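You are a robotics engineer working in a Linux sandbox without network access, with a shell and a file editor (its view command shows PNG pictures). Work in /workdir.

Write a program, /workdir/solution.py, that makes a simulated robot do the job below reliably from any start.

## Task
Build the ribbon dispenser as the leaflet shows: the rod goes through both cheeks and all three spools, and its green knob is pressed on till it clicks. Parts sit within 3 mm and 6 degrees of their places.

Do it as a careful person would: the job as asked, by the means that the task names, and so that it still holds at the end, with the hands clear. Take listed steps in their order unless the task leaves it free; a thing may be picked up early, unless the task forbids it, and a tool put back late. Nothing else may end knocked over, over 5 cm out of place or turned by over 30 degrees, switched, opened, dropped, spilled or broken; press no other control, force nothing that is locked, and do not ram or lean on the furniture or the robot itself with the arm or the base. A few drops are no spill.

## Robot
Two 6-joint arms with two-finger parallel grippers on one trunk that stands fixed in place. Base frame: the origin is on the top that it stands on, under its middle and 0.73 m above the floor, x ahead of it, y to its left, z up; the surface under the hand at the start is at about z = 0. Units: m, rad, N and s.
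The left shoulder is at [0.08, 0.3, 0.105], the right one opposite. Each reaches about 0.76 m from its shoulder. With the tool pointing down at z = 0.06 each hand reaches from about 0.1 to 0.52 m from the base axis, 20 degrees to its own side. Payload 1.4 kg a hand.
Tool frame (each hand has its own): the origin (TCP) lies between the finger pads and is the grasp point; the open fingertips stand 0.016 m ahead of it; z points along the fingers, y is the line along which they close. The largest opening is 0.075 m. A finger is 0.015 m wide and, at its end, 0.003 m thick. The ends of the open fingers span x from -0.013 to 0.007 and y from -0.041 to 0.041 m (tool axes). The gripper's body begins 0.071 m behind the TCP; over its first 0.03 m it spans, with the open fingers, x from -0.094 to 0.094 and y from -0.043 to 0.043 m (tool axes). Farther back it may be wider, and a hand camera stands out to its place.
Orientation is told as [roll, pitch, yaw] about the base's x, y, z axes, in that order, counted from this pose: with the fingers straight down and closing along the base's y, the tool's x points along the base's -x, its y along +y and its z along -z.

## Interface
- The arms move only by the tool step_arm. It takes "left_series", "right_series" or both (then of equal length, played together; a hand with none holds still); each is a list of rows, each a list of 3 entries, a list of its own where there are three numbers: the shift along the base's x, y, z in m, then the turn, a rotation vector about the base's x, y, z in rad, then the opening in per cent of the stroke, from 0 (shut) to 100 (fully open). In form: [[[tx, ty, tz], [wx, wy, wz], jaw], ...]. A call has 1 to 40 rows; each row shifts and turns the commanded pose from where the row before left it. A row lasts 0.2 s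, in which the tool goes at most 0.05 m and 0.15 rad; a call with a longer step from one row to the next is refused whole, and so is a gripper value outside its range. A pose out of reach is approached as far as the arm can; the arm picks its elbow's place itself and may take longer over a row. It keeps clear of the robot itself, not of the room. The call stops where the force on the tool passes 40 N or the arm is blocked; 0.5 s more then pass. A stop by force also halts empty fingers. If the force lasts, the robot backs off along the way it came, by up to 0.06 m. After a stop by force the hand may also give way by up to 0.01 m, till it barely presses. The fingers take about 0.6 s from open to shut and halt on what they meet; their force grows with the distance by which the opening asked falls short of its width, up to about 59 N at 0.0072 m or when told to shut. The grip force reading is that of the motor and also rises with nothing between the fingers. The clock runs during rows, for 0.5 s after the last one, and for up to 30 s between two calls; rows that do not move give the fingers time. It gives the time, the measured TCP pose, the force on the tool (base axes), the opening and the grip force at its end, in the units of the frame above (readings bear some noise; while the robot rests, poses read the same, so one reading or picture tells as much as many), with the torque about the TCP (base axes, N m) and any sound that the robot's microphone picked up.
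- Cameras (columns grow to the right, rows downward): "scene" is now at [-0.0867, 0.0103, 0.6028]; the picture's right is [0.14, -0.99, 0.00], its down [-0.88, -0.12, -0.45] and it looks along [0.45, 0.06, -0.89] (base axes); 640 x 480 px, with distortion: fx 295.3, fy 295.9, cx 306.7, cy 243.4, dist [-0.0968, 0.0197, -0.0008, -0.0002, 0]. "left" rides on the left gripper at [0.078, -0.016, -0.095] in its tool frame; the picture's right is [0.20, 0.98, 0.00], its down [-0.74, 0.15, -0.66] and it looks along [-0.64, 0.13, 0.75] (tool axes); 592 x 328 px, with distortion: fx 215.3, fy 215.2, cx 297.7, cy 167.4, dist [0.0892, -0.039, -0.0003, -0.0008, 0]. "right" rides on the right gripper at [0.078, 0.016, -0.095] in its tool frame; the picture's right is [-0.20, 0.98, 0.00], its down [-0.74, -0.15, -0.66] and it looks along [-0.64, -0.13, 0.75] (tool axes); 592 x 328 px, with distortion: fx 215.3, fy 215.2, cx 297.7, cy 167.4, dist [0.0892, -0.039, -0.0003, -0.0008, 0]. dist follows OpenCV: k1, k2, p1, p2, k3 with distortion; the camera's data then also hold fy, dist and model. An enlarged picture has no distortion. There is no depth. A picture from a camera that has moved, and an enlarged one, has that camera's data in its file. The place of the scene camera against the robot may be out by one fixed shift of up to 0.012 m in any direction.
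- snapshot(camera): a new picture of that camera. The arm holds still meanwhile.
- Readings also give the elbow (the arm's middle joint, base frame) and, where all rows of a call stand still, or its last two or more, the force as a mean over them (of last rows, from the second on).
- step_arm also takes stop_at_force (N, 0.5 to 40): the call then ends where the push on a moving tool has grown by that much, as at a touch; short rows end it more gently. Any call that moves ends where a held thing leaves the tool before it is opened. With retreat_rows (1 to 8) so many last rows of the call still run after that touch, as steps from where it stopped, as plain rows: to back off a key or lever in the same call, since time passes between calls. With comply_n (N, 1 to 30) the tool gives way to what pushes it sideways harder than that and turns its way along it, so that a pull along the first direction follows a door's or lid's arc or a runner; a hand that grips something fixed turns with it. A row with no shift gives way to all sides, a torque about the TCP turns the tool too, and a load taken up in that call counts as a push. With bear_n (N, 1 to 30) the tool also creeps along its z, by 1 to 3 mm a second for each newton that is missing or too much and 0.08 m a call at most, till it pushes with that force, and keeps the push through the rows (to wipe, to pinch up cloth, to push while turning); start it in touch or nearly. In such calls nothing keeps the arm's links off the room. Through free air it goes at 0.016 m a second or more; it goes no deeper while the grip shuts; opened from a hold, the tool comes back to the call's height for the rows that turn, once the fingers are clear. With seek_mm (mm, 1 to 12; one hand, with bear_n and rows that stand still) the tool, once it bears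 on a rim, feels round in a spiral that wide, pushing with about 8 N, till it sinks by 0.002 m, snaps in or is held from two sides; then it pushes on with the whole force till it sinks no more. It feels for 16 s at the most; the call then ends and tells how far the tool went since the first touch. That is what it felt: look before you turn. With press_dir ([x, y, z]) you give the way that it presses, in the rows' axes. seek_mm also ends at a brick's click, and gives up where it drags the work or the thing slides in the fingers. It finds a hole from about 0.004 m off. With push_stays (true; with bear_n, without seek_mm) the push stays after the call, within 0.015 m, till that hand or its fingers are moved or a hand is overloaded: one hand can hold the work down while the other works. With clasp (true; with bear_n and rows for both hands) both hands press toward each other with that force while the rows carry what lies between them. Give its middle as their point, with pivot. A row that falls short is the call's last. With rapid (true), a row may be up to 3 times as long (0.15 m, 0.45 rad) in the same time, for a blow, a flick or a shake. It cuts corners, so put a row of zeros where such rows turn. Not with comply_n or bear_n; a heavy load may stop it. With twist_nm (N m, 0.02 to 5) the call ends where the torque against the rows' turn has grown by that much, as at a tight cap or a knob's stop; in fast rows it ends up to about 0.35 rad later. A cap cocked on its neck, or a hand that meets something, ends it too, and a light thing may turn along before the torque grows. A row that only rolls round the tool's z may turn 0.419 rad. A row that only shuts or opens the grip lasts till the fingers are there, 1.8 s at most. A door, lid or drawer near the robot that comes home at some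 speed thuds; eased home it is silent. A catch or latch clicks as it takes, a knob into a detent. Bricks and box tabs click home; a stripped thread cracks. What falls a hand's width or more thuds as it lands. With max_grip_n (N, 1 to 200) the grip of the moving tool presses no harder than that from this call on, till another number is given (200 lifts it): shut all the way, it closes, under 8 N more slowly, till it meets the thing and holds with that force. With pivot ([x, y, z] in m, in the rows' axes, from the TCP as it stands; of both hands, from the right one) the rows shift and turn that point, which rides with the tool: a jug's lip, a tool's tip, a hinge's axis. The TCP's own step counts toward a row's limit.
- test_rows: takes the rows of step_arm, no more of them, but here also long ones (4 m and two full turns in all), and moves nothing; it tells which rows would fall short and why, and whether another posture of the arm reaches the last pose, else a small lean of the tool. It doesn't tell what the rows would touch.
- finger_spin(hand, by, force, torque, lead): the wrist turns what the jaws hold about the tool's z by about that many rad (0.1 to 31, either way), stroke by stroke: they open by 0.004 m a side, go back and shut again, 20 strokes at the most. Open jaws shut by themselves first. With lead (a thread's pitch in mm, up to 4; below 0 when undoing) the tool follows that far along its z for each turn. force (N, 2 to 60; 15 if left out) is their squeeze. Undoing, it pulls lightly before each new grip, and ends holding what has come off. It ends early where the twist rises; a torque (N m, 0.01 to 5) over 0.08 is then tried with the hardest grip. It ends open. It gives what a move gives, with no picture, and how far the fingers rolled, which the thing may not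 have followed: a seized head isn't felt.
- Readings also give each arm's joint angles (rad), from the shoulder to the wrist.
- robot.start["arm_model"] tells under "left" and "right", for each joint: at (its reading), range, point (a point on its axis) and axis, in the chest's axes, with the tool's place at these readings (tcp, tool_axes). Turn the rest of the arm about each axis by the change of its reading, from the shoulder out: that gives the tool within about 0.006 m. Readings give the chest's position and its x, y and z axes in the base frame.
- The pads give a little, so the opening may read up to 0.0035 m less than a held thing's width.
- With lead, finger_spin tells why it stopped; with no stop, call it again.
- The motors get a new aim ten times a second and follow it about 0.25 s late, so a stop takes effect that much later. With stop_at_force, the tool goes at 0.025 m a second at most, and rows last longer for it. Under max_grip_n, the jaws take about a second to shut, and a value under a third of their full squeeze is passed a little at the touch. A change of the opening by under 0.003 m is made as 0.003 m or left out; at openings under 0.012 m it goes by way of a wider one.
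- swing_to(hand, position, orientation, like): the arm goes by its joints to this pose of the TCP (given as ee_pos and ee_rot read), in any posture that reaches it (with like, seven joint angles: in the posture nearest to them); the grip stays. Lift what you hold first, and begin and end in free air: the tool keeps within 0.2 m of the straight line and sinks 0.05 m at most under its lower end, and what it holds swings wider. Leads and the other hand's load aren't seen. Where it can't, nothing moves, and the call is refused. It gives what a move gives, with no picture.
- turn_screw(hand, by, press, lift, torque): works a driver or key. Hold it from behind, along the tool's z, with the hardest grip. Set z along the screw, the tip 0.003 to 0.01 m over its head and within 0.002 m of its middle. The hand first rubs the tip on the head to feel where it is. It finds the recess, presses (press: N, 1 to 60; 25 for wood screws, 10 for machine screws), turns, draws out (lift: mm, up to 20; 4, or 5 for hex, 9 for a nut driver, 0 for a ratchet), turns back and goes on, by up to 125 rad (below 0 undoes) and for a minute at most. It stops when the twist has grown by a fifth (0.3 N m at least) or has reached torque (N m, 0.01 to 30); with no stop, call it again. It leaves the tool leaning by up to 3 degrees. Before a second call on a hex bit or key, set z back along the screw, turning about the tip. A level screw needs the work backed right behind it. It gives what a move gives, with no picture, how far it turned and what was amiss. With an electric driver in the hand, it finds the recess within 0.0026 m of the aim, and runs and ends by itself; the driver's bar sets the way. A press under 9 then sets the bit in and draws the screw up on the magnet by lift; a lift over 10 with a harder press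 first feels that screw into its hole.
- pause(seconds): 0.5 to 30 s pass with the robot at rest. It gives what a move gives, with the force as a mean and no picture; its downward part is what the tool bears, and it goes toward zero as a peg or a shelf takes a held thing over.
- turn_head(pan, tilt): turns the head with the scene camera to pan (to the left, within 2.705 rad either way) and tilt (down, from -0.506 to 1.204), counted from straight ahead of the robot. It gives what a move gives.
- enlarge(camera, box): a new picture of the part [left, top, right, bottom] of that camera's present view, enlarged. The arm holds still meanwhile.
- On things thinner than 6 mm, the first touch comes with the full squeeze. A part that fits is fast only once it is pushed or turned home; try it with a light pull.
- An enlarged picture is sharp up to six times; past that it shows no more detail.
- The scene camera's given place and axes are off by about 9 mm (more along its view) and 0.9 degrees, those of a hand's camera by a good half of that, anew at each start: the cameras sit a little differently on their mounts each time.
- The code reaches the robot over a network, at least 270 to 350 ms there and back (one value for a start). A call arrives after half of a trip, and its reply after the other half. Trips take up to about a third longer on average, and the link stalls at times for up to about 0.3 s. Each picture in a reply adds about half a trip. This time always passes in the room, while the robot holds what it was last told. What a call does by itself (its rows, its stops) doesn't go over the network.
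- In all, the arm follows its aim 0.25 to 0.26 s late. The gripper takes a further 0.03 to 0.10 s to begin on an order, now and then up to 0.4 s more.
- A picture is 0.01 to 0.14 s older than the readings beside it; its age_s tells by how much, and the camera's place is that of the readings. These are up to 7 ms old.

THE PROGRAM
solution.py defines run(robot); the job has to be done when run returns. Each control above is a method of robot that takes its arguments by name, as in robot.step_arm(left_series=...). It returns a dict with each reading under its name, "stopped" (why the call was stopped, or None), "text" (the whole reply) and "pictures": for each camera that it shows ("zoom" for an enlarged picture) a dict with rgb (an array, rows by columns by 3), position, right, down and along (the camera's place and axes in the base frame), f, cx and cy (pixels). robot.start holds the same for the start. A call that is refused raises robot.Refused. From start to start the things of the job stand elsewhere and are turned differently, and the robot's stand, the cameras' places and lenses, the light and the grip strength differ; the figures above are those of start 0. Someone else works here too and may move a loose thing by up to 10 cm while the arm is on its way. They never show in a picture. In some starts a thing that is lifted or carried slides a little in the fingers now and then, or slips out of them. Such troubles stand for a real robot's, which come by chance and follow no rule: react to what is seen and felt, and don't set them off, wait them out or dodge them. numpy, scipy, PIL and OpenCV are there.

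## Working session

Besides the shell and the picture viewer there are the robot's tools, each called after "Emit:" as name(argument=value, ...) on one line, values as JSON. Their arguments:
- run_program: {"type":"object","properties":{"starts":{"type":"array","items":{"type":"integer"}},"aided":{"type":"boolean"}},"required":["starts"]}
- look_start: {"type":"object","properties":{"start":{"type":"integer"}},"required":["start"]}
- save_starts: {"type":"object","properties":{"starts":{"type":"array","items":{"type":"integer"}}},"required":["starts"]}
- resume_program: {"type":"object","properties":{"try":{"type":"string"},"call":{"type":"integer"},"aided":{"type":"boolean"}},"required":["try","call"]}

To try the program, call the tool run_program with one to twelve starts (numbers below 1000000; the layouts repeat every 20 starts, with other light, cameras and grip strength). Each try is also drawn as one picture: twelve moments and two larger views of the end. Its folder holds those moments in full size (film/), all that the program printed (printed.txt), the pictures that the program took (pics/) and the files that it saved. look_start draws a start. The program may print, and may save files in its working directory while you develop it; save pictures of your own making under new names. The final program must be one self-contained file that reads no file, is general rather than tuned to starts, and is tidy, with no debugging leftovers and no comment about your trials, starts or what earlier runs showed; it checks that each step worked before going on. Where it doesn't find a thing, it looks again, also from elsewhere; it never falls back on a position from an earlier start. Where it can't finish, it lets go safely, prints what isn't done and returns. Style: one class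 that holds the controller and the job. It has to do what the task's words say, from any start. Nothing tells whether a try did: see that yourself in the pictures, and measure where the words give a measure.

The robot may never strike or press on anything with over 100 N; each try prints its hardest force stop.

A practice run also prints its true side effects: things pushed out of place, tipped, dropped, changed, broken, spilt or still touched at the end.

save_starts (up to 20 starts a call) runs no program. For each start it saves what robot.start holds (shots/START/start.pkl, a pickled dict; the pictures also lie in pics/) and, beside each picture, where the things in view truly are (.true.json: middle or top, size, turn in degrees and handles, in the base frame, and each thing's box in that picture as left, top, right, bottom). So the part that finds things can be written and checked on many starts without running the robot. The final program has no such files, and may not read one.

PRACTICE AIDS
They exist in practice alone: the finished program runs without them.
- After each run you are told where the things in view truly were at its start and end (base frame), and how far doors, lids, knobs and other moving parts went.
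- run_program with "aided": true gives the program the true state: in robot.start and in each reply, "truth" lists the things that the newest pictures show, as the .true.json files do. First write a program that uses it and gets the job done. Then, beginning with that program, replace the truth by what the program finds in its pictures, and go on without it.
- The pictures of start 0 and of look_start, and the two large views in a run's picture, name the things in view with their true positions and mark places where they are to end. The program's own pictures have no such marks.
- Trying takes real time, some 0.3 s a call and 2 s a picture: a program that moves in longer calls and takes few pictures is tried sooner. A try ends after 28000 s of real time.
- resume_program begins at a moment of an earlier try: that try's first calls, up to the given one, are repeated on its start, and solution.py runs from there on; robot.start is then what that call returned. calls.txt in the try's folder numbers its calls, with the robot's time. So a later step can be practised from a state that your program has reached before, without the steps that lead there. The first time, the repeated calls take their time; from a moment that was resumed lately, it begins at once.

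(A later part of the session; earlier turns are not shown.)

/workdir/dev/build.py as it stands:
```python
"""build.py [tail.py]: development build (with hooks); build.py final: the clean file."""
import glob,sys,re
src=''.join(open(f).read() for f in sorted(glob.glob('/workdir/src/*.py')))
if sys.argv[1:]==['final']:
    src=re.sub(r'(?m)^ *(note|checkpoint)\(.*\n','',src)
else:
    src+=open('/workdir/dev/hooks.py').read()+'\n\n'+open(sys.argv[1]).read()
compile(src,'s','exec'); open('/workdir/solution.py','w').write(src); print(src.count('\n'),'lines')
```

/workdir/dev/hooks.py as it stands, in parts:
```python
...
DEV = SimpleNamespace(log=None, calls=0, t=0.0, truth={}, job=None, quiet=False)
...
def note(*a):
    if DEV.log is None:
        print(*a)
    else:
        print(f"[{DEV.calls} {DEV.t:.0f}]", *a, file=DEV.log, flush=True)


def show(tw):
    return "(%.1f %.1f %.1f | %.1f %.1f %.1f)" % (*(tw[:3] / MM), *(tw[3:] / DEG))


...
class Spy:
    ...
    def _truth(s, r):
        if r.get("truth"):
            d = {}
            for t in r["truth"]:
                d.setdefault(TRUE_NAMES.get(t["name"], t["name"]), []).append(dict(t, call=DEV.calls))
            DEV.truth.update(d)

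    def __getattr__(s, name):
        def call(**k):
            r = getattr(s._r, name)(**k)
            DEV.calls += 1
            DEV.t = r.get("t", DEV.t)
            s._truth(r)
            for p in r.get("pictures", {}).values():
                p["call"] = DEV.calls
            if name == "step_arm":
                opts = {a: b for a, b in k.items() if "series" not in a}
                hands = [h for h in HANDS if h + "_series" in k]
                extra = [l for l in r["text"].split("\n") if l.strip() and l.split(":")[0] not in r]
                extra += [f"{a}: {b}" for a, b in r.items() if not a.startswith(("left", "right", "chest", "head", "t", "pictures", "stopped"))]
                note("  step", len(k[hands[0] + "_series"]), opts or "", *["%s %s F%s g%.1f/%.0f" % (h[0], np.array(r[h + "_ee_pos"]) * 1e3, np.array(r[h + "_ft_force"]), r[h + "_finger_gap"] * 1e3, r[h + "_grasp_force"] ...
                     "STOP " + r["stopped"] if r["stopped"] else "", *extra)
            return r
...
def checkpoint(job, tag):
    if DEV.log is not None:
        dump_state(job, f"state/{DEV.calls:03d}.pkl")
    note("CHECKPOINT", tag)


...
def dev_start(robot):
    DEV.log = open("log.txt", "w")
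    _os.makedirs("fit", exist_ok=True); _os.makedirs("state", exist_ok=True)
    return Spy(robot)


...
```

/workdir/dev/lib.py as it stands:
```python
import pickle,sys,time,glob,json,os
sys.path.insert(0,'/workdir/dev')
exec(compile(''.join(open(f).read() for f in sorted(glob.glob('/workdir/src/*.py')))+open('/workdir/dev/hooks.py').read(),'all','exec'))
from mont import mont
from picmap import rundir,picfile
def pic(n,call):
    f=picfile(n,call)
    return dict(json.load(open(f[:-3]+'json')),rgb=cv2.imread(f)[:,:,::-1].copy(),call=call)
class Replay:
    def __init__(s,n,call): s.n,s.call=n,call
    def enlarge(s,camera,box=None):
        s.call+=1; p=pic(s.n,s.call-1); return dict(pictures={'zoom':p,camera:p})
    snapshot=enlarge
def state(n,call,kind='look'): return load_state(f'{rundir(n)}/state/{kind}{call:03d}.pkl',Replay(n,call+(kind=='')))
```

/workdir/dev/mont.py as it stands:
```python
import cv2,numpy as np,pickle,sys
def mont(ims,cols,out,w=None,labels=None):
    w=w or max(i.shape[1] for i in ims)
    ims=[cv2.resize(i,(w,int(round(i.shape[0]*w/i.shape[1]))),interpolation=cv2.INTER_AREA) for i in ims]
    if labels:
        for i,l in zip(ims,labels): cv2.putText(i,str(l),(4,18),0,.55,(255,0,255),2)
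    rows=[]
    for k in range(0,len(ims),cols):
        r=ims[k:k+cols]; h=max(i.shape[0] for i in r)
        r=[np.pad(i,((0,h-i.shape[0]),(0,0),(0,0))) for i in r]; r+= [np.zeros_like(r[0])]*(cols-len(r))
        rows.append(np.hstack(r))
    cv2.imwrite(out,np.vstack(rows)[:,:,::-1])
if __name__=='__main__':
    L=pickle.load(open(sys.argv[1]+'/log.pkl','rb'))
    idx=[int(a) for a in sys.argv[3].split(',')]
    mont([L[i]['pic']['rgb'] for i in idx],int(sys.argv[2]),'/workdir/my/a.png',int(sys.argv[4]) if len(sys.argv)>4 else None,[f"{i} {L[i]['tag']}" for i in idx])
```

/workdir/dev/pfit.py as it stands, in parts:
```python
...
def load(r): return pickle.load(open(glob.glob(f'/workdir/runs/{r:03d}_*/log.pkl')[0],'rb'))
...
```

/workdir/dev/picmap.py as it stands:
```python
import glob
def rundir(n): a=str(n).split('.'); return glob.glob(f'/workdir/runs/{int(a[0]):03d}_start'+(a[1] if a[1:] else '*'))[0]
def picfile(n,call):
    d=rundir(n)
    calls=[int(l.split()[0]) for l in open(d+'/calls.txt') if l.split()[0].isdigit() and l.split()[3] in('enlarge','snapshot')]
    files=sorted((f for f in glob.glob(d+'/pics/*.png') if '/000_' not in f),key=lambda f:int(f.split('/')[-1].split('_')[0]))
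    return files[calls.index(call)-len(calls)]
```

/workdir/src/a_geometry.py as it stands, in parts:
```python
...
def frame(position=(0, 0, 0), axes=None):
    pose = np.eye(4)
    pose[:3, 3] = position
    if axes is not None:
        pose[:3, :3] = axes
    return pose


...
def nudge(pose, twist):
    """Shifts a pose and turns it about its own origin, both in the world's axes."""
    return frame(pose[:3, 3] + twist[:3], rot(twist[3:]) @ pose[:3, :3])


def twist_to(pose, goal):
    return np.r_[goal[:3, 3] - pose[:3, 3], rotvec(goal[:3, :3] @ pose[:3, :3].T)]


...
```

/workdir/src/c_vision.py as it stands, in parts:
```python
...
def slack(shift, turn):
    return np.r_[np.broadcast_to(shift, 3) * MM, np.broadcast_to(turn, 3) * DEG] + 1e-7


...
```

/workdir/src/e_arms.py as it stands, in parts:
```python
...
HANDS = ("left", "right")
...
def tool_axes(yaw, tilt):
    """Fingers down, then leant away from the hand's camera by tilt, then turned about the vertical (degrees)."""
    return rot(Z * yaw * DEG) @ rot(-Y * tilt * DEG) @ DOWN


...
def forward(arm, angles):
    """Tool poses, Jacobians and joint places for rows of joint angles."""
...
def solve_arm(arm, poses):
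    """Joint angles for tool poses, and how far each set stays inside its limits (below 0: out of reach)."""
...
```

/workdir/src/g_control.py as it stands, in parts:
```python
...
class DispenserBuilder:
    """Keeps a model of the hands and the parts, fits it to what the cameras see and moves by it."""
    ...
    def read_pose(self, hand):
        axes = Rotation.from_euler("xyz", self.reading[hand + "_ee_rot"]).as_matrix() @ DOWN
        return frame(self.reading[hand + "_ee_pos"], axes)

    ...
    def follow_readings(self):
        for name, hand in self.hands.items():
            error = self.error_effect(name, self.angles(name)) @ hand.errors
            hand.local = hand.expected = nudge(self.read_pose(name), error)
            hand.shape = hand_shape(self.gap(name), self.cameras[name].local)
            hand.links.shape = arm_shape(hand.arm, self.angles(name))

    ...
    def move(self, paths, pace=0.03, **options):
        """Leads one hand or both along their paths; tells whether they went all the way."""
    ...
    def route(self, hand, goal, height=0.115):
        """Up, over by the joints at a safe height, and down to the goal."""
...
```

```bash
cd /workdir && grep -v "miss\|lock" $(ls -d runs/* | tail -1)/log.txt | cut -c1-420
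```

```text
[1 94]   step 1  l [208.9  65.1  86.3] F[ 0.1 -1.1  0.2] g7.7/40 
[2 95]   step 1  l [209.3  65.5  84.7] F[0.3 0.1 2.5] g7.7/40 
[3 96]   step 1  l [210.4  66.6  84.6] F[-0.2 -0.4  0.5] g7.7/40 
[4 97]   step 1  l [209.4  67.1  83.9] F[0.  1.4 0.6] g7.7/40 
[5 99]   step 2  l [209.4  66.8  81.2] F[-0.3  0.4  0. ] g7.7/40 
[5 99] before (0.6 1.2 8.8 | 0.9 -0.4 0.2)
[6 116]   step 1 {'bear_n': 10, 'seek_mm': 4, 'press_dir': [0, 0, -1]} l [209.6  65.2  80.1] F[-1.8 -0.2 12.1] g7.7/40 
[6 116] after (1.9 -0.6 7.4 | 0.1 -2.9 -0.9)
[8 116]   fit ['scene7', 'left8'] cheek 2:0.90,0.87/94 err(-2.5 -0.1 -0.4 y-0.0) base:0.96,0.91/937 err(-1.4 0.2 -0.5 y0.0)
[8 116]    hand left (1.1 0.6 1.1 | -0.1 -0.2 -0.2) error (8.5 21.0 -8.4 | 6.4 1.4 -3.1) [1.065, -0.159, 2.155, 0.846, 1.899, 1.07]
[9 120]   step 2  l [209.   64.3  80.4] F[-0.5  1.5  5.3] g7.7/39 
[10 121]   step 1  l [211.6  64.8  80.7] F[-2.1  1.9  5.1] g7.7/40 
[11 122]   step 1  l [211.4  65.1  80.9] F[-2.   0.7  3.2] g7.7/40 
[12 123]   step 1  l [209.6  68.6  81.1] F[ 0.8 -0.3  1.4] g7.7/40 
[13 124]   step 1  l [208.1  69.7  81.3] F[ 0.   1.1 -1.6] g7.7/40 
[14 125]   step 2  l [210.5  66.1  81.2] F[ 1.1 -0.9  0.5] g7.7/40 
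[14 125] before (2.5 0.8 9.8 | 0.4 -0.3 0.2)
[15 142]   step 1 {'bear_n': 10, 'seek_mm': 4, 'press_dir': [0, 0, -1]} l [209.6  66.   80.3] F[-1.8  0.3 10.5] g7.7/40 
[15 142] after (2.4 0.3 8.5 | -1.0 -2.7 -0.4)
[17 142]   fit ['scene16', 'left17'] cheek 2:0.93,0.86/91 err(-2.6 0.1 -0.4 y-0.4) base:0.97,0.89/926 err(-1.5 0.1 -0.5 y0.0)
[17 142]    hand left (-0.1 -0.2 -0.0 | 0.0 -0.1 0.0) error (8.2 20.7 -8.6 | 6.4 1.3 -3.1) [1.058, -0.173, 2.168, 0.836, 1.892, 1.077]
[18 146]   step 2  l [210.   65.8  80.7] F[-1.5  1.8  4.2] g7.7/40 
[19 147]   step 1  l [211.   65.1  80.4] F[-1.   0.9  2.2] g7.7/39 
[20 148]   step 1  l [205.8  67.3  80.9] F[ 0.5 -1.7  3. ] g7.7/41 
[21 149]   step 1  l [205.5  68.5  81. ] F[ 0.2 -1.9  0.8] g7.7/40 
[22 150]   step 1  l [204.8  67.8  82.5] F[ 0.7 -1.8  0.8] g7.7/40 
[23 151]   step 2  l [206.8  67.   81.4] F[-1.  -0.7  2.2] g7.7/40 
[23 151] before (-1.5 1.5 10.1 | 0.3 -0.3 1.4)
[24 161]   step 1 {'bear_n': 10, 'seek_mm': 4, 'press_dir': [0, 0, -1]} l [207.4  61.7  71.3] F[ 0.3 -0.2  0.3] g7.7/40 STOP stopped in row 1 (left hand): it sank and bears again, or is held from two sides; the commanded pose is now the measured one
[24 161] after (-0.6 -3.2 0.2 | 1.6 -0.6 0.2)
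[26 161]   fit ['scene25', 'left26'] cheek 2:0.00,0.88/53 err(-0.9 -0.3 -0.3 y-0.7) base:0.97,0.89/929 err(-1.5 0.3 -0.5 y0.5)
[26 161]    hand left (0.4 0.4 -0.5 | -0.1 0.3 0.3) error (8.4 21.4 -8.3 | 6.1 1.8 -3.0) [1.061, -0.098, 2.126, 0.871, 1.876, 1.096]
[27 164]   step 4  l [207.5  62.   81.8] F[-0.6  2.8 -2.2] g7.7/40 
```

```bash
cd /workdir && python3 - <<'EOF'
s=open('dev/hooks.py').read()
s=s.replace('''            s._truth(r)
            for p in''','''            s._truth(r)
            with open("trace.pkl", "ab") as f:
                _pickle.dump((DEV.calls, name, k, {a: b for a, b in r.items() if a != "pictures"}), f)
            for p in''')
open('dev/hooks.py','w').write(s)
open('dev/lib.py','a').write('''def trace(n):
    f=open(rundir(n)+'/trace.pkl','rb'); out=[]
    while f.peek(1): out.append(pickle.load(f))
    return out
''')
EOF
cat > dev/r_b.py <<'EOF'
def run(robot):
    job = DispenserBuilder(dev_start(robot))
    checkpoint(job, "start")
    rng = np.random.default_rng(0)
    for k in range(5):
        job.move({h: job.route(h, frame([rng.uniform(.15, .33), s * rng.uniform(.14, .3), rng.uniform(.11, .13)], tool_axes(s * rng.uniform(-60, 0), rng.uniform(0, 35)))) for h, s in zip(HANDS, (1, -1))})
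        for i in range(16):
            n = rng.choice([1, 3, 6]); size = rng.choice([.001, .003, .008])
            job.reading = job.robot.step_arm(**{h + "_series": [[(rng.normal(size=3) * size / n).tolist(), (rng.normal(size=3) * size * 3 / n).tolist(), 100]] * n + [[[0, 0, 0], [0, 0, 0], 100]] * (3 * (i % 2)) for h in HANDS})
        job.follow_readings()
    print(job.reading["text"])
    print(robot.test_rows(left_series=[[[0, 0, 0], [0, 0, 0], 100]])["text"])
EOF
python3 dev/build.py dev/r_b.py
cat > dev/t11.py <<'EOF'
from lib import *
for run in sys.argv[1:]:
  j=state(run,0,'')
  for h in HANDS:
    j=state(run,0,''); arm=j.hands[h].arm; cmd=j.read_pose(h); D=[]; qp=solve_arm(arm,cmd)[0][0]
    for c,name,k,r in trace(run):
        for row in k.get(h+'_series',[]): cmd=nudge(cmd,np.r_[row[0],row[1]])
        j.reading=r; qc,qr=solve_arm(arm,[cmd,j.read_pose(h)])[0]; J=forward(arm,qr[None])[1][0]
        D.append(np.c_[qc-qr,J.T@np.r_[r[h+'_ft_force'],r[h+'_moment']],qr-qp]); qp=qr
    D=np.array(D); print(run,h)
    for i in range(6):
        e,t,d=D[:,i].T; a=np.polyfit(e,t,1); up,dn=d>.006,d<-.006
        print('  j%d kp %.1f tau0 %.2f res %.3f | e(mrad) mean %.1f sd %.1f range %.1f %.1f | up %.1f±%.1f down %.1f±%.1f'%(i,-a[0],a[1],np.std(t-np.polyval(a,e)),*(1e3*np.array([e.mean(),e.std(),e.min(),e.max(),e[up].mean(),e[up].std(),e[dn].mean(),e[dn].std()]))))
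EOF
```

```text
1291 lines
```

Emit:
run_program(starts=[32], aided=true)

```text
start 32: the program ran to its end; ended at 156 s after 86 calls; force stops 0; side effects: none; picture: runs/013_start32/film.png
truly, at the start (base frame, m): dispenser base middle [0.254, 0.055, 0.018], turned 64.0 degrees; red ribbon spool middle [0.395, 0.176, 0.036], turned 86.0 degrees; yellow ribbon spool middle [0.404, 0.291, 0.036], turned 86.0 degrees; blue ribbon spool middle [0.4, 0.236, 0.036], turned 86.0 degrees; dispenser cheek middle [0.261, 0.217, 0.037], turned 26.0 degrees; dispenser cheek middle [0.308, 0.239, 0.037], turned 26.0 degrees; dispenser rod middle [0.318, -0.201, 0.023], turned -97.0 degrees; end knob middle [0.284, -0.12, 0.022], turned 86.0 degrees; spool rest middle [0.399, 0.232, 0.009], turned -94.0 degrees; letter l type block middle [0.386, 0.414, 0.012], turned -84.0 degrees; slotted rack middle [0.285, 0.228, 0.008], turned -64.0 degrees; lock wedge middle [0.296, 0.424, 0.011], turned -86.0 degrees; rod rest middle [0.294, -0.193, 0.012], turned -101.0 degrees; letter a type block middle [0.373, 0.486, 0.012], turned -80.0 degrees; letter t type block middle [0.293, 0.495, 0.012], turned -105.0 degrees; dispenser leaflet middle [0.588, 0.099, 0.133], turned -99.0 degrees
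truly, at the end (base frame, m): dispenser base middle [0.254, 0.055, 0.018], turned 64.0 degrees; red ribbon spool middle [0.395, 0.176, 0.036], turned 86.0 degrees; yellow ribbon spool middle [0.404, 0.291, 0.036], turned 86.0 degrees; blue ribbon spool middle [0.4, 0.236, 0.036], turned 86.0 degrees; dispenser cheek middle [0.261, 0.217, 0.037], turned 26.0 degrees; dispenser cheek middle [0.308, 0.239, 0.037], turned 26.0 degrees; dispenser rod middle [0.318, -0.201, 0.023], turned -97.0 degrees; end knob middle [0.284, -0.12, 0.022], turned 86.0 degrees; rod rest middle [0.294, -0.193, 0.012], turned -101.0 degrees; slotted rack middle [0.285, 0.228, 0.008], turned -64.0 degrees; spool rest middle [0.399, 0.232, 0.009], turned -94.0 degrees; lock wedge middle [0.296, 0.424, 0.011], turned -86.0 degrees; letter l type block middle [0.386, 0.414, 0.012], turned -84.0 degrees; letter t type block middle [0.293, 0.495, 0.012], turned -105.0 degrees; letter a type block middle [0.373, 0.486, 0.012], turned -80.0 degrees; dispenser leaflet middle [0.588, 0.099, 0.133], turned -99.0 degrees
t: 155.4
left_ee_pos: [0.2009, 0.1568, 0.1024]
left_ee_rot: [0.014, -0.344, -0.702]
left_ft_force: [1.3, -0.7, -0.2]
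left_mean force: [1.03, -0.26, 1.15]
left_moment: [0.0, 0.02, -0.03]
left_finger_gap: 0.0749
left_grasp_force: 0.1
left_joint angles: [0.813, -0.431, 0.0, 2.248, 0.984, 1.623, 0.106]
left_elbow: [-0.0019, 0.3661, 0.3449]
right_ee_pos: [0.2856, -0.1826, 0.0958]
right_ee_rot: [-0.054, -0.564, 0.41]
right_ft_force: [0.4, -0.4, 0.6]
right_mean force: [0.45, 0.33, 0.51]
right_moment: [-0.02, 0.03, 0.01]
right_finger_gap: 0.0749
right_grasp_force: 0.1
right_joint angles: [0.541, -0.414, 0.0, 2.321, 0.681, 1.693, 0.112]
right_elbow: [-0.0141, -0.3439, 0.3471]
left joints allow a turn about the tool's z of: [2.443, -2.094]
right joints allow a turn about the tool's z of: [2.094, -2.269]
chest position: [-0.0001, -0.0, 0.1051]
chest axes: [[1.0, 0.0, 0.0], [0.0, 1.0, 0.0], [0.0, 0.0, 1.0]]
head pan, tilt: [-0.002, 1.002]
every row is in reach
```

```bash
cd /workdir && python3 dev/t11.py 13; cat runs/013*/printed.txt | tail -22 | cut -c1-200
```

```text
13 left
  j0 kp 0.0 tau0 -0.02 res 0.155 | e(mrad) mean -44.1 sd 58.9 range -176.5 9.5 | up -50.7±62.0 down -47.3±60.1
  j1 kp 0.3 tau0 0.04 res 0.176 | e(mrad) mean -13.8 sd 18.0 range -73.2 11.7 | up -9.7±23.7 down -18.3±17.0
  j2 kp 1.9 tau0 -0.02 res 0.471 | e(mrad) mean 50.7 sd 66.0 range -16.1 165.1 | up 45.8±63.6 down 57.7±70.1
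  j3 kp -0.5 tau0 -0.04 res 0.247 | e(mrad) mean -41.5 sd 55.1 range -139.0 12.4 | up -45.4±57.8 down -32.9±52.0
  j4 kp -0.5 tau0 0.02 res 0.117 | e(mrad) mean -22.9 sd 32.7 range -104.9 12.9 | up -23.9±37.5 down -21.0±22.3
  j5 kp 0.3 tau0 -0.00 res 0.059 | e(mrad) mean -34.4 sd 43.9 range -130.5 8.8 | up -38.4±42.4 down -19.4±27.3
13 right
  j0 kp 11.3 tau0 -0.02 res 0.144 | e(mrad) mean 0.9 sd 4.1 range -6.2 12.1 | up 2.8±4.0 down -2.1±2.9
  j1 kp -11.4 tau0 -0.00 res 0.175 | e(mrad) mean -2.5 sd 4.8 range -15.3 8.1 | up 1.6±3.5 down -6.5±4.1
  j2 kp 44.4 tau0 0.05 res 0.380 | e(mrad) mean 1.5 sd 6.0 range -10.4 17.1 | up 7.1±4.0 down -5.5±3.1
  j3 kp -15.3 tau0 0.04 res 0.242 | e(mrad) mean -1.9 sd 5.4 range -12.0 11.2 | up 2.7±4.0 down -5.6±4.1
  j4 kp -3.3 tau0 0.01 res 0.105 | e(mrad) mean 1.1 sd 4.4 range -11.0 11.4 | up 3.1±3.7 down -2.8±3.6
  j5 kp 3.6 tau0 -0.01 res 0.045 | e(mrad) mean 1.3 sd 4.7 range -8.4 12.2 | up 4.5±3.7 down -2.8±3.9
left_ft_force: [1.3, -0.7, -0.2]
left_mean force: [1.03, -0.26, 1.15]
left_moment: [0.0, 0.02, -0.03]
left_finger_gap: 0.0749
left_grasp_force: 0.1
left_joint angles: [0.813, -0.431, 0.0, 2.248, 0.984, 1.623, 0.106]
left_elbow: [-0.0019, 0.3661, 0.3449]
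right_ee_pos: [0.2856, -0.1826, 0.0958]
right_ee_rot: [-0.054, -0.564, 0.41]
right_ft_force: [0.4, -0.4, 0.6]
right_mean force: [0.45, 0.33, 0.51]
right_moment: [-0.02, 0.03, 0.01]
right_finger_gap: 0.0749
right_grasp_force: 0.1
right_joint angles: [0.541, -0.414, 0.0, 2.321, 0.681, 1.693, 0.112]
right_elbow: [-0.0141, -0.3439, 0.3471]
left joints allow a turn about the tool's z of: [2.443, -2.094]
right joints allow a turn about the tool's z of: [2.094, -2.269]
chest position: [-0.0001, -0.0, 0.1051]
chest axes: [[1.0, 0.0, 0.0], [0.0, 1.0, 0.0], [0.0, 0.0, 1.0]]
head pan, tilt: [-0.002, 1.002]
every row is in reach
```

```bash
cd /workdir && grep -n "STOP\|short" runs/013*/log.txt | cut -c1-300; cat > dev/t11.py <<'EOF'
from lib import *
run=13;h='right'
j=state(run,0,''); arm=j.hands[h].arm; cmd=j.read_pose(h); qp=qcp=solve_arm(arm,cmd)[0][0]
np.set_printoptions(precision=0,formatter={'float':lambda x:'%4.0f'%x})
for c,name,k,r in trace(run)[:36]:
    for row in k.get(h+'_series',[]): cmd=nudge(cmd,np.r_[row[0],row[1]])
    j.reading=r; qc,qr=solve_arm(arm,[cmd,j.read_pose(h)])[0]
    print(c,len(k[h+'_series']),'dc',(qc-qcp)*1e3,'dr',(qr-qp)*1e3,'e',(qc-qr)*1e3); qp=qr;qcp=qc
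EOF
python3 dev/t11.py
```

```text
1 16 dc [ 176 -844  909 -643 -166 -255] dr [ 177 -842  908 -642 -155 -247] e [  -1   -2    1   -1  -11   -8]
2 1 dc [  19   22  -57   63   15   32] dr [  19   12  -46   55    7   23] e [  -1    8  -10    7   -3    1]
3 6 dc [  -5  -11    9    4   -8   -4] dr [  -2    4   -4    7   -1    0] e [  -4   -7    3    4  -11   -4]
4 3 dc [ -14   25  -16    9  -29  -19] dr [ -15   11   -3    4  -38  -18] e [  -3    7  -10    9   -2   -5]
5 6 dc [  41    7   35  -57   49   52] dr [  35   11   17  -38   42   44] e [   3    3    7  -11    5    3]
6 6 dc [  -1  -10    5    4   -5   -4] dr [   3   -3    7   -5    2    3] e [  -1   -5    5   -2   -2   -3]
7 6 dc [ -57   -3   39  -14  -58  -69] dr [ -51   -8   42  -16  -57  -67] e [  -6   -0    2   -0   -3   -5]
8 6 dc [  25   11   18  -55   39   -7] dr [  19   12   13  -50   35  -11] e [   0   -1    6   -5    2   -1]
9 4 dc [  29  -73   64    3   10   22] dr [  29  -64   62    0   10   18] e [   0   -9    9   -2    3    3]
10 6 dc [  10   14   44  -79   29   34] dr [  13    4   51  -79   34   38] e [  -3    1    1   -2   -2   -1]
11 9 dc [   8  -20    3   -6   -6    0] dr [   2  -15    2   -4  -11   -1] e [   4   -4    2   -5    3    1]
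12 6 dc [  -2   -1   -4    6    1   -0] dr [   0   -6    4   -5    0    0] e [   1    0   -5    6    3    0]
13 6 dc [ -19   58  -33   20  -13  -13] dr [ -13   53  -30   15   -8   -9] e [  -4    5   -9   11   -1   -4]
14 1 dc [  19   16  -12    5   28   27] dr [  14   19  -17   16   27   20] e [   2    3   -4    0    0    3]
15 6 dc [  10   -6    4   -5    9   11] dr [  10   -3   -0   -4    6   12] e [   2   -1    0   -1    3    2]
16 1 dc [  -3   16   -7    2    6  -15] dr [  -2    9   -2    1    7  -13] e [   1    6   -5    0    2   -0]
17 6 dc [  26    7    6  -18    6   20] dr [  23    8    3  -17   11   17] e [   3    5   -2   -1   -2    3]
18 12 dc [ 361  -82 -113  285   46  108] dr [ 357  -77 -110  284   37  106] e [   7    0   -4    1    7    5]
19 1 dc [ -10    8    9  -15   24    9] dr [  -4    5   -0   -5   24   11] e [   1    3    5   -9    6    3]
20 9 dc [ 104   63  -33   -7   61   88] dr [ 106   67  -26  -15   64   91] e [  -1   -0   -3   -0    3   -0]
21 6 dc [  -7    6   -2   -3   -0   -8] dr [  -4    2   -1    0   -1   -2] e [  -4    4   -4   -3    4   -6]
22 6 dc [ -18  -46   60  -13   -0    0] dr [ -15  -34   47   -6    2   -3] e [  -6   -8    9  -10    2   -2]
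23 1 dc [ -12    2    9   -2   -0   -1] dr [ -14   -4   13   -6   -2   -2] e [  -4   -3    4   -5    3   -2]
24 9 dc [   6   -1   -4    6    4   17] dr [   4    2   -1    2    1   11] e [  -1   -5    2   -1    6    5]
25 1 dc [  12    2   13  -18    0   21] dr [   8   -0    4  -12    3   18] e [   3   -4   10   -7    3    9]
26 4 dc [ -22   28  -32   10   -0  -16] dr [ -14   19  -11   -1    1   -3] e [  -5    5  -10    4    2   -4]
27 1 dc [  26    7   14  -13   10   10] dr [  16   13    0   -6    6    1] e [   6   -0    4   -3    6    5]
28 9 dc [  88   51  -29   25   23   86] dr [  88   52  -20   15   23   81] e [   6   -1   -5    6    6   11]
29 1 dc [  -0   -5    7   -4    2    1] dr [   2   -2    1   -1    1    6] e [   4   -5    1    3    7    6]
30 4 dc [  -2    1   -1  -13    4   11] dr [  -2    1   -2   -5    4    8] e [   5   -5    2   -4    7    9]
31 3 dc [  20   22    1  -29   15    2] dr [  18   18    1  -32   18    7] e [   6   -1    2   -2    4    4]
32 4 dc [  11   -1    7   -9    3    7] dr [  12    0    7  -10    3    6] e [   5   -2    2   -1    5    5]
33 1 dc [ -23  -26   -3   11   -9   17] dr [ -20  -18   -2   10   -6   15] e [   2  -10    1   -0    2    7]
34 4 dc [   5    6  -21   34   -2   15] dr [   3   -3  -18   32    1   15] e [   4   -0   -2    2   -0    7]
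35 11 dc [-138 -240  125  -13   82  144] dr [-135 -237  117   -6   73  139] e [   1   -3    6   -5   10   12]
36 1 dc [  -0   -7   -7    2   -9   14] dr [   0   -6   -3    1   -0   19] e [   1   -4    2   -4    1    7]
```

```bash
cd /workdir && cat > dev/t11.py <<'EOF'
from lib import *
run=13
for h in HANDS:
  j=state(run,0,''); arm=j.hands[h].arm; cmd=j.read_pose(h); E=[]
  for c,name,k,r in trace(run):
    for row in k.get(h+'_series',[]): cmd=nudge(cmd,np.r_[row[0],row[1]])
    j.reading=r; e=twist_to(cmd,j.read_pose(h))
    if np.abs(e[:3]).max()>.008: print(h,c,len(k[h+'_series']),show(e),r['text'][:300].split('left_ee')[0],[a for a in r if a not in trace(run)[0][3]],r['stopped'],solve_arm(arm,cmd)); cmd=j.read_pose(h)
    else: E.append(e)
  print(h,show(np.mean(E,0)),show(np.std(E,0)))
EOF
python3 dev/t11.py
```

```text
left 55 1 (-0.4 -9.0 2.8 | 0.4 0.4 1.0) t: 102.5
 [] None (array([[ 0.47, -0.82,  2.37,  1.  ,  1.51, -0.09]]), array([0.53]))
left 56 4 (-10.1 -3.8 20.1 | 0.4 -0.2 -0.7) t: 103.5
 ['left hand out of reach, approached as far as the arm can'] None (array([[ 0.48, -0.78,  2.43,  0.91,  1.52, -0.06]]), array([0.62]))
left 62 9 (4.2 -2.0 10.2 | 0.0 -0.3 -0.7) t: 115.0
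 ['left_mean force', 'right_mean force'] None (array([[ 0.57, -0.85,  2.39,  1.01,  1.58,  0.02]]), array([0.53]))
left (-0.1 -0.2 -0.1 | 0.0 0.1 -0.1) (1.3 1.4 2.2 | 0.3 0.4 0.3)
right (0.0 -0.1 -0.2 | -0.1 0.2 0.0) (0.9 0.9 1.0 | 0.2 0.2 0.2)
```

```bash
cd /workdir && cat > dev/r_b.py <<'EOF'
def run(robot):
    job = DispenserBuilder(dev_start(robot))
    rng = np.random.default_rng(0)
    cmd = {h: job.read_pose(h) for h in HANDS}
    def go(paths):
        ser = {}
        for h, p in paths.items():
            rows = []
            for pose in p:
                tw = twist_to(cmd[h], pose); cmd[h] = pose; n = 1 + int(max(np.linalg.norm(tw[:3]) / .04, np.linalg.norm(tw[3:]) / .14))
                rows += [[(tw[:3] / n).tolist(), (tw[3:] / n).tolist(), 100]] * n
            ser[h + "_series"] = rows
        n = max(map(len, ser.values()))
        job.reading = job.robot.step_arm(**{k: [[[0, 0, 0], [0, 0, 0], 100]] * (n - len(v)) + v for k, v in ser.items()})
    kinds = dict(none=[0], wait=[0] * 8, d1=[20, -16, 12, -9, 6, -3, 0], d2=[14, 14, -11, -11, 8, 8, -5, -5, 3, 3, 0], one=[18, 18, 12, 6, 0], slow=[18, 18, 12, 8, 5, 3, 2, 1, 0],
                 d3=[24, -22, 20, -18, 16, -14, 12, -10, 8, -6, 4, -2, 0], fast=[20, 20, 20, 0])
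    E = {k: [] for k in kinds}
    for k in range(3):
        home = {h: frame([rng.uniform(.2, .3), s * rng.uniform(.12, .2), .11], tool_axes(s * rng.uniform(-30, 0), rng.uniform(0, 25))) for h, s in zip(HANDS, (1, -1))}
        go({h: [home[h]] for h in HANDS})
        for i in range(4):
            for kind, amp in kinds.items():
                q = {h: solve_arm(job.hands[h].arm, nudge(home[h], rng.normal(size=6) * slack(4, 1)))[0][0] for h in HANDS}
                go({h: forward(job.hands[h].arm, q[h] + np.array(amp)[:, None] * 1e-3 * np.array([1, 1, -1, 1, 1, 1]))[0] for h in HANDS})
                E[kind].append([twist_to(cmd[h], job.read_pose(h)) for h in HANDS])
    for kind, e in E.items():
        e = np.array(e).reshape(3, 4, 2, 6)
        note(kind, "rms", show(np.sqrt((e ** 2).mean((0, 1, 2)))), "repeat", show(np.sqrt(e.var(1, ddof=1).mean((0, 1)))))
EOF
python3 dev/build.py dev/r_b.py
```

```text
1307 lines
```

Emit:
run_program(starts=[32], aided=true)

```text
start 32: the program ran to its end; ended at 224 s after 99 calls; force stops 0; side effects: none; picture: runs/014_start32/film.png
truly, at the start (base frame, m): dispenser base middle [0.254, 0.055, 0.018], turned 64.0 degrees; red ribbon spool middle [0.395, 0.176, 0.036], turned 86.0 degrees; yellow ribbon spool middle [0.404, 0.291, 0.036], turned 86.0 degrees; blue ribbon spool middle [0.4, 0.236, 0.036], turned 86.0 degrees; dispenser cheek middle [0.261, 0.217, 0.037], turned 26.0 degrees; dispenser cheek middle [0.308, 0.239, 0.037], turned 26.0 degrees; dispenser rod middle [0.318, -0.201, 0.023], turned -97.0 degrees; end knob middle [0.284, -0.12, 0.022], turned 86.0 degrees; spool rest middle [0.399, 0.232, 0.009], turned -94.0 degrees; letter l type block middle [0.386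, 0.414, 0.012], turned -84.0 degrees; slotted rack middle [0.285, 0.228, 0.008], turned -64.0 degrees; lock wedge middle [0.296, 0.424, 0.011], turned -86.0 degrees; rod rest middle [0.294, -0.193, 0.012], turned -101.0 degrees; letter a type block middle [0.373, 0.486, 0.012], turned -80.0 degrees; letter t type block middle [0.293, 0.495, 0.012], turned -105.0 degrees; dispenser leaflet middle [0.588, 0.099, 0.133], turned -99.0 degrees
truly, at the end (base frame, m): dispenser base middle [0.254, 0.055, 0.018], turned 64.0 degrees; red ribbon spool middle [0.395, 0.176, 0.036], turned 86.0 degrees; yellow ribbon spool middle [0.404, 0.291, 0.036], turned 86.0 degrees; blue ribbon spool middle [0.4, 0.236, 0.036], turned 86.0 degrees; dispenser cheek middle [0.261, 0.217, 0.037], turned 26.0 degrees; dispenser cheek middle [0.308, 0.239, 0.037], turned 26.0 degrees; dispenser rod middle [0.318, -0.201, 0.023], turned -97.0 degrees; end knob middle [0.284, -0.12, 0.022], turned 86.0 degrees; rod rest middle [0.294, -0.193, 0.012], turned -101.0 degrees; slotted rack middle [0.285, 0.228, 0.008], turned -64.0 degrees; spool rest middle [0.399, 0.232, 0.009], turned -94.0 degrees; dispenser leaflet middle [0.588, 0.099, 0.133], turned -99.0 degrees; lock wedge middle [0.296, 0.424, 0.011], turned -86.0 degrees; letter l type block middle [0.386, 0.414, 0.012], turned -84.0 degrees; letter t type block middle [0.293, 0.495, 0.012], turned -105.0 degrees; letter a type block middle [0.373, 0.486, 0.012], turned -80.0 degrees
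```

```bash
cd /workdir && tail -8 runs/014*/log.txt
```

```text
[99 224] none rms (1.4 1.3 1.1 | 0.2 0.2 0.2) repeat (1.5 0.8 1.0 | 0.2 0.2 0.2)
[99 224] wait rms (1.3 1.5 1.0 | 0.2 0.3 0.2) repeat (1.1 1.2 1.1 | 0.2 0.3 0.2)
[99 224] d1 rms (0.7 1.2 0.5 | 0.1 0.1 0.1) repeat (0.4 0.5 0.4 | 0.1 0.1 0.1)
[99 224] d2 rms (0.7 1.1 0.5 | 0.1 0.1 0.2) repeat (0.5 0.6 0.5 | 0.1 0.1 0.1)
[99 224] one rms (0.8 1.2 0.5 | 0.4 0.2 0.1) repeat (0.5 0.6 0.3 | 0.1 0.2 0.1)
[99 224] slow rms (0.8 1.3 0.6 | 0.4 0.2 0.1) repeat (0.4 0.4 0.5 | 0.1 0.1 0.1)
[99 224] d3 rms (0.6 1.1 0.5 | 0.1 0.1 0.1) repeat (0.4 0.3 0.4 | 0.1 0.1 0.1)
[99 224] fast rms (0.7 1.3 0.7 | 0.4 0.2 0.2) repeat (0.5 0.4 0.4 | 0.1 0.1 0.2)
```

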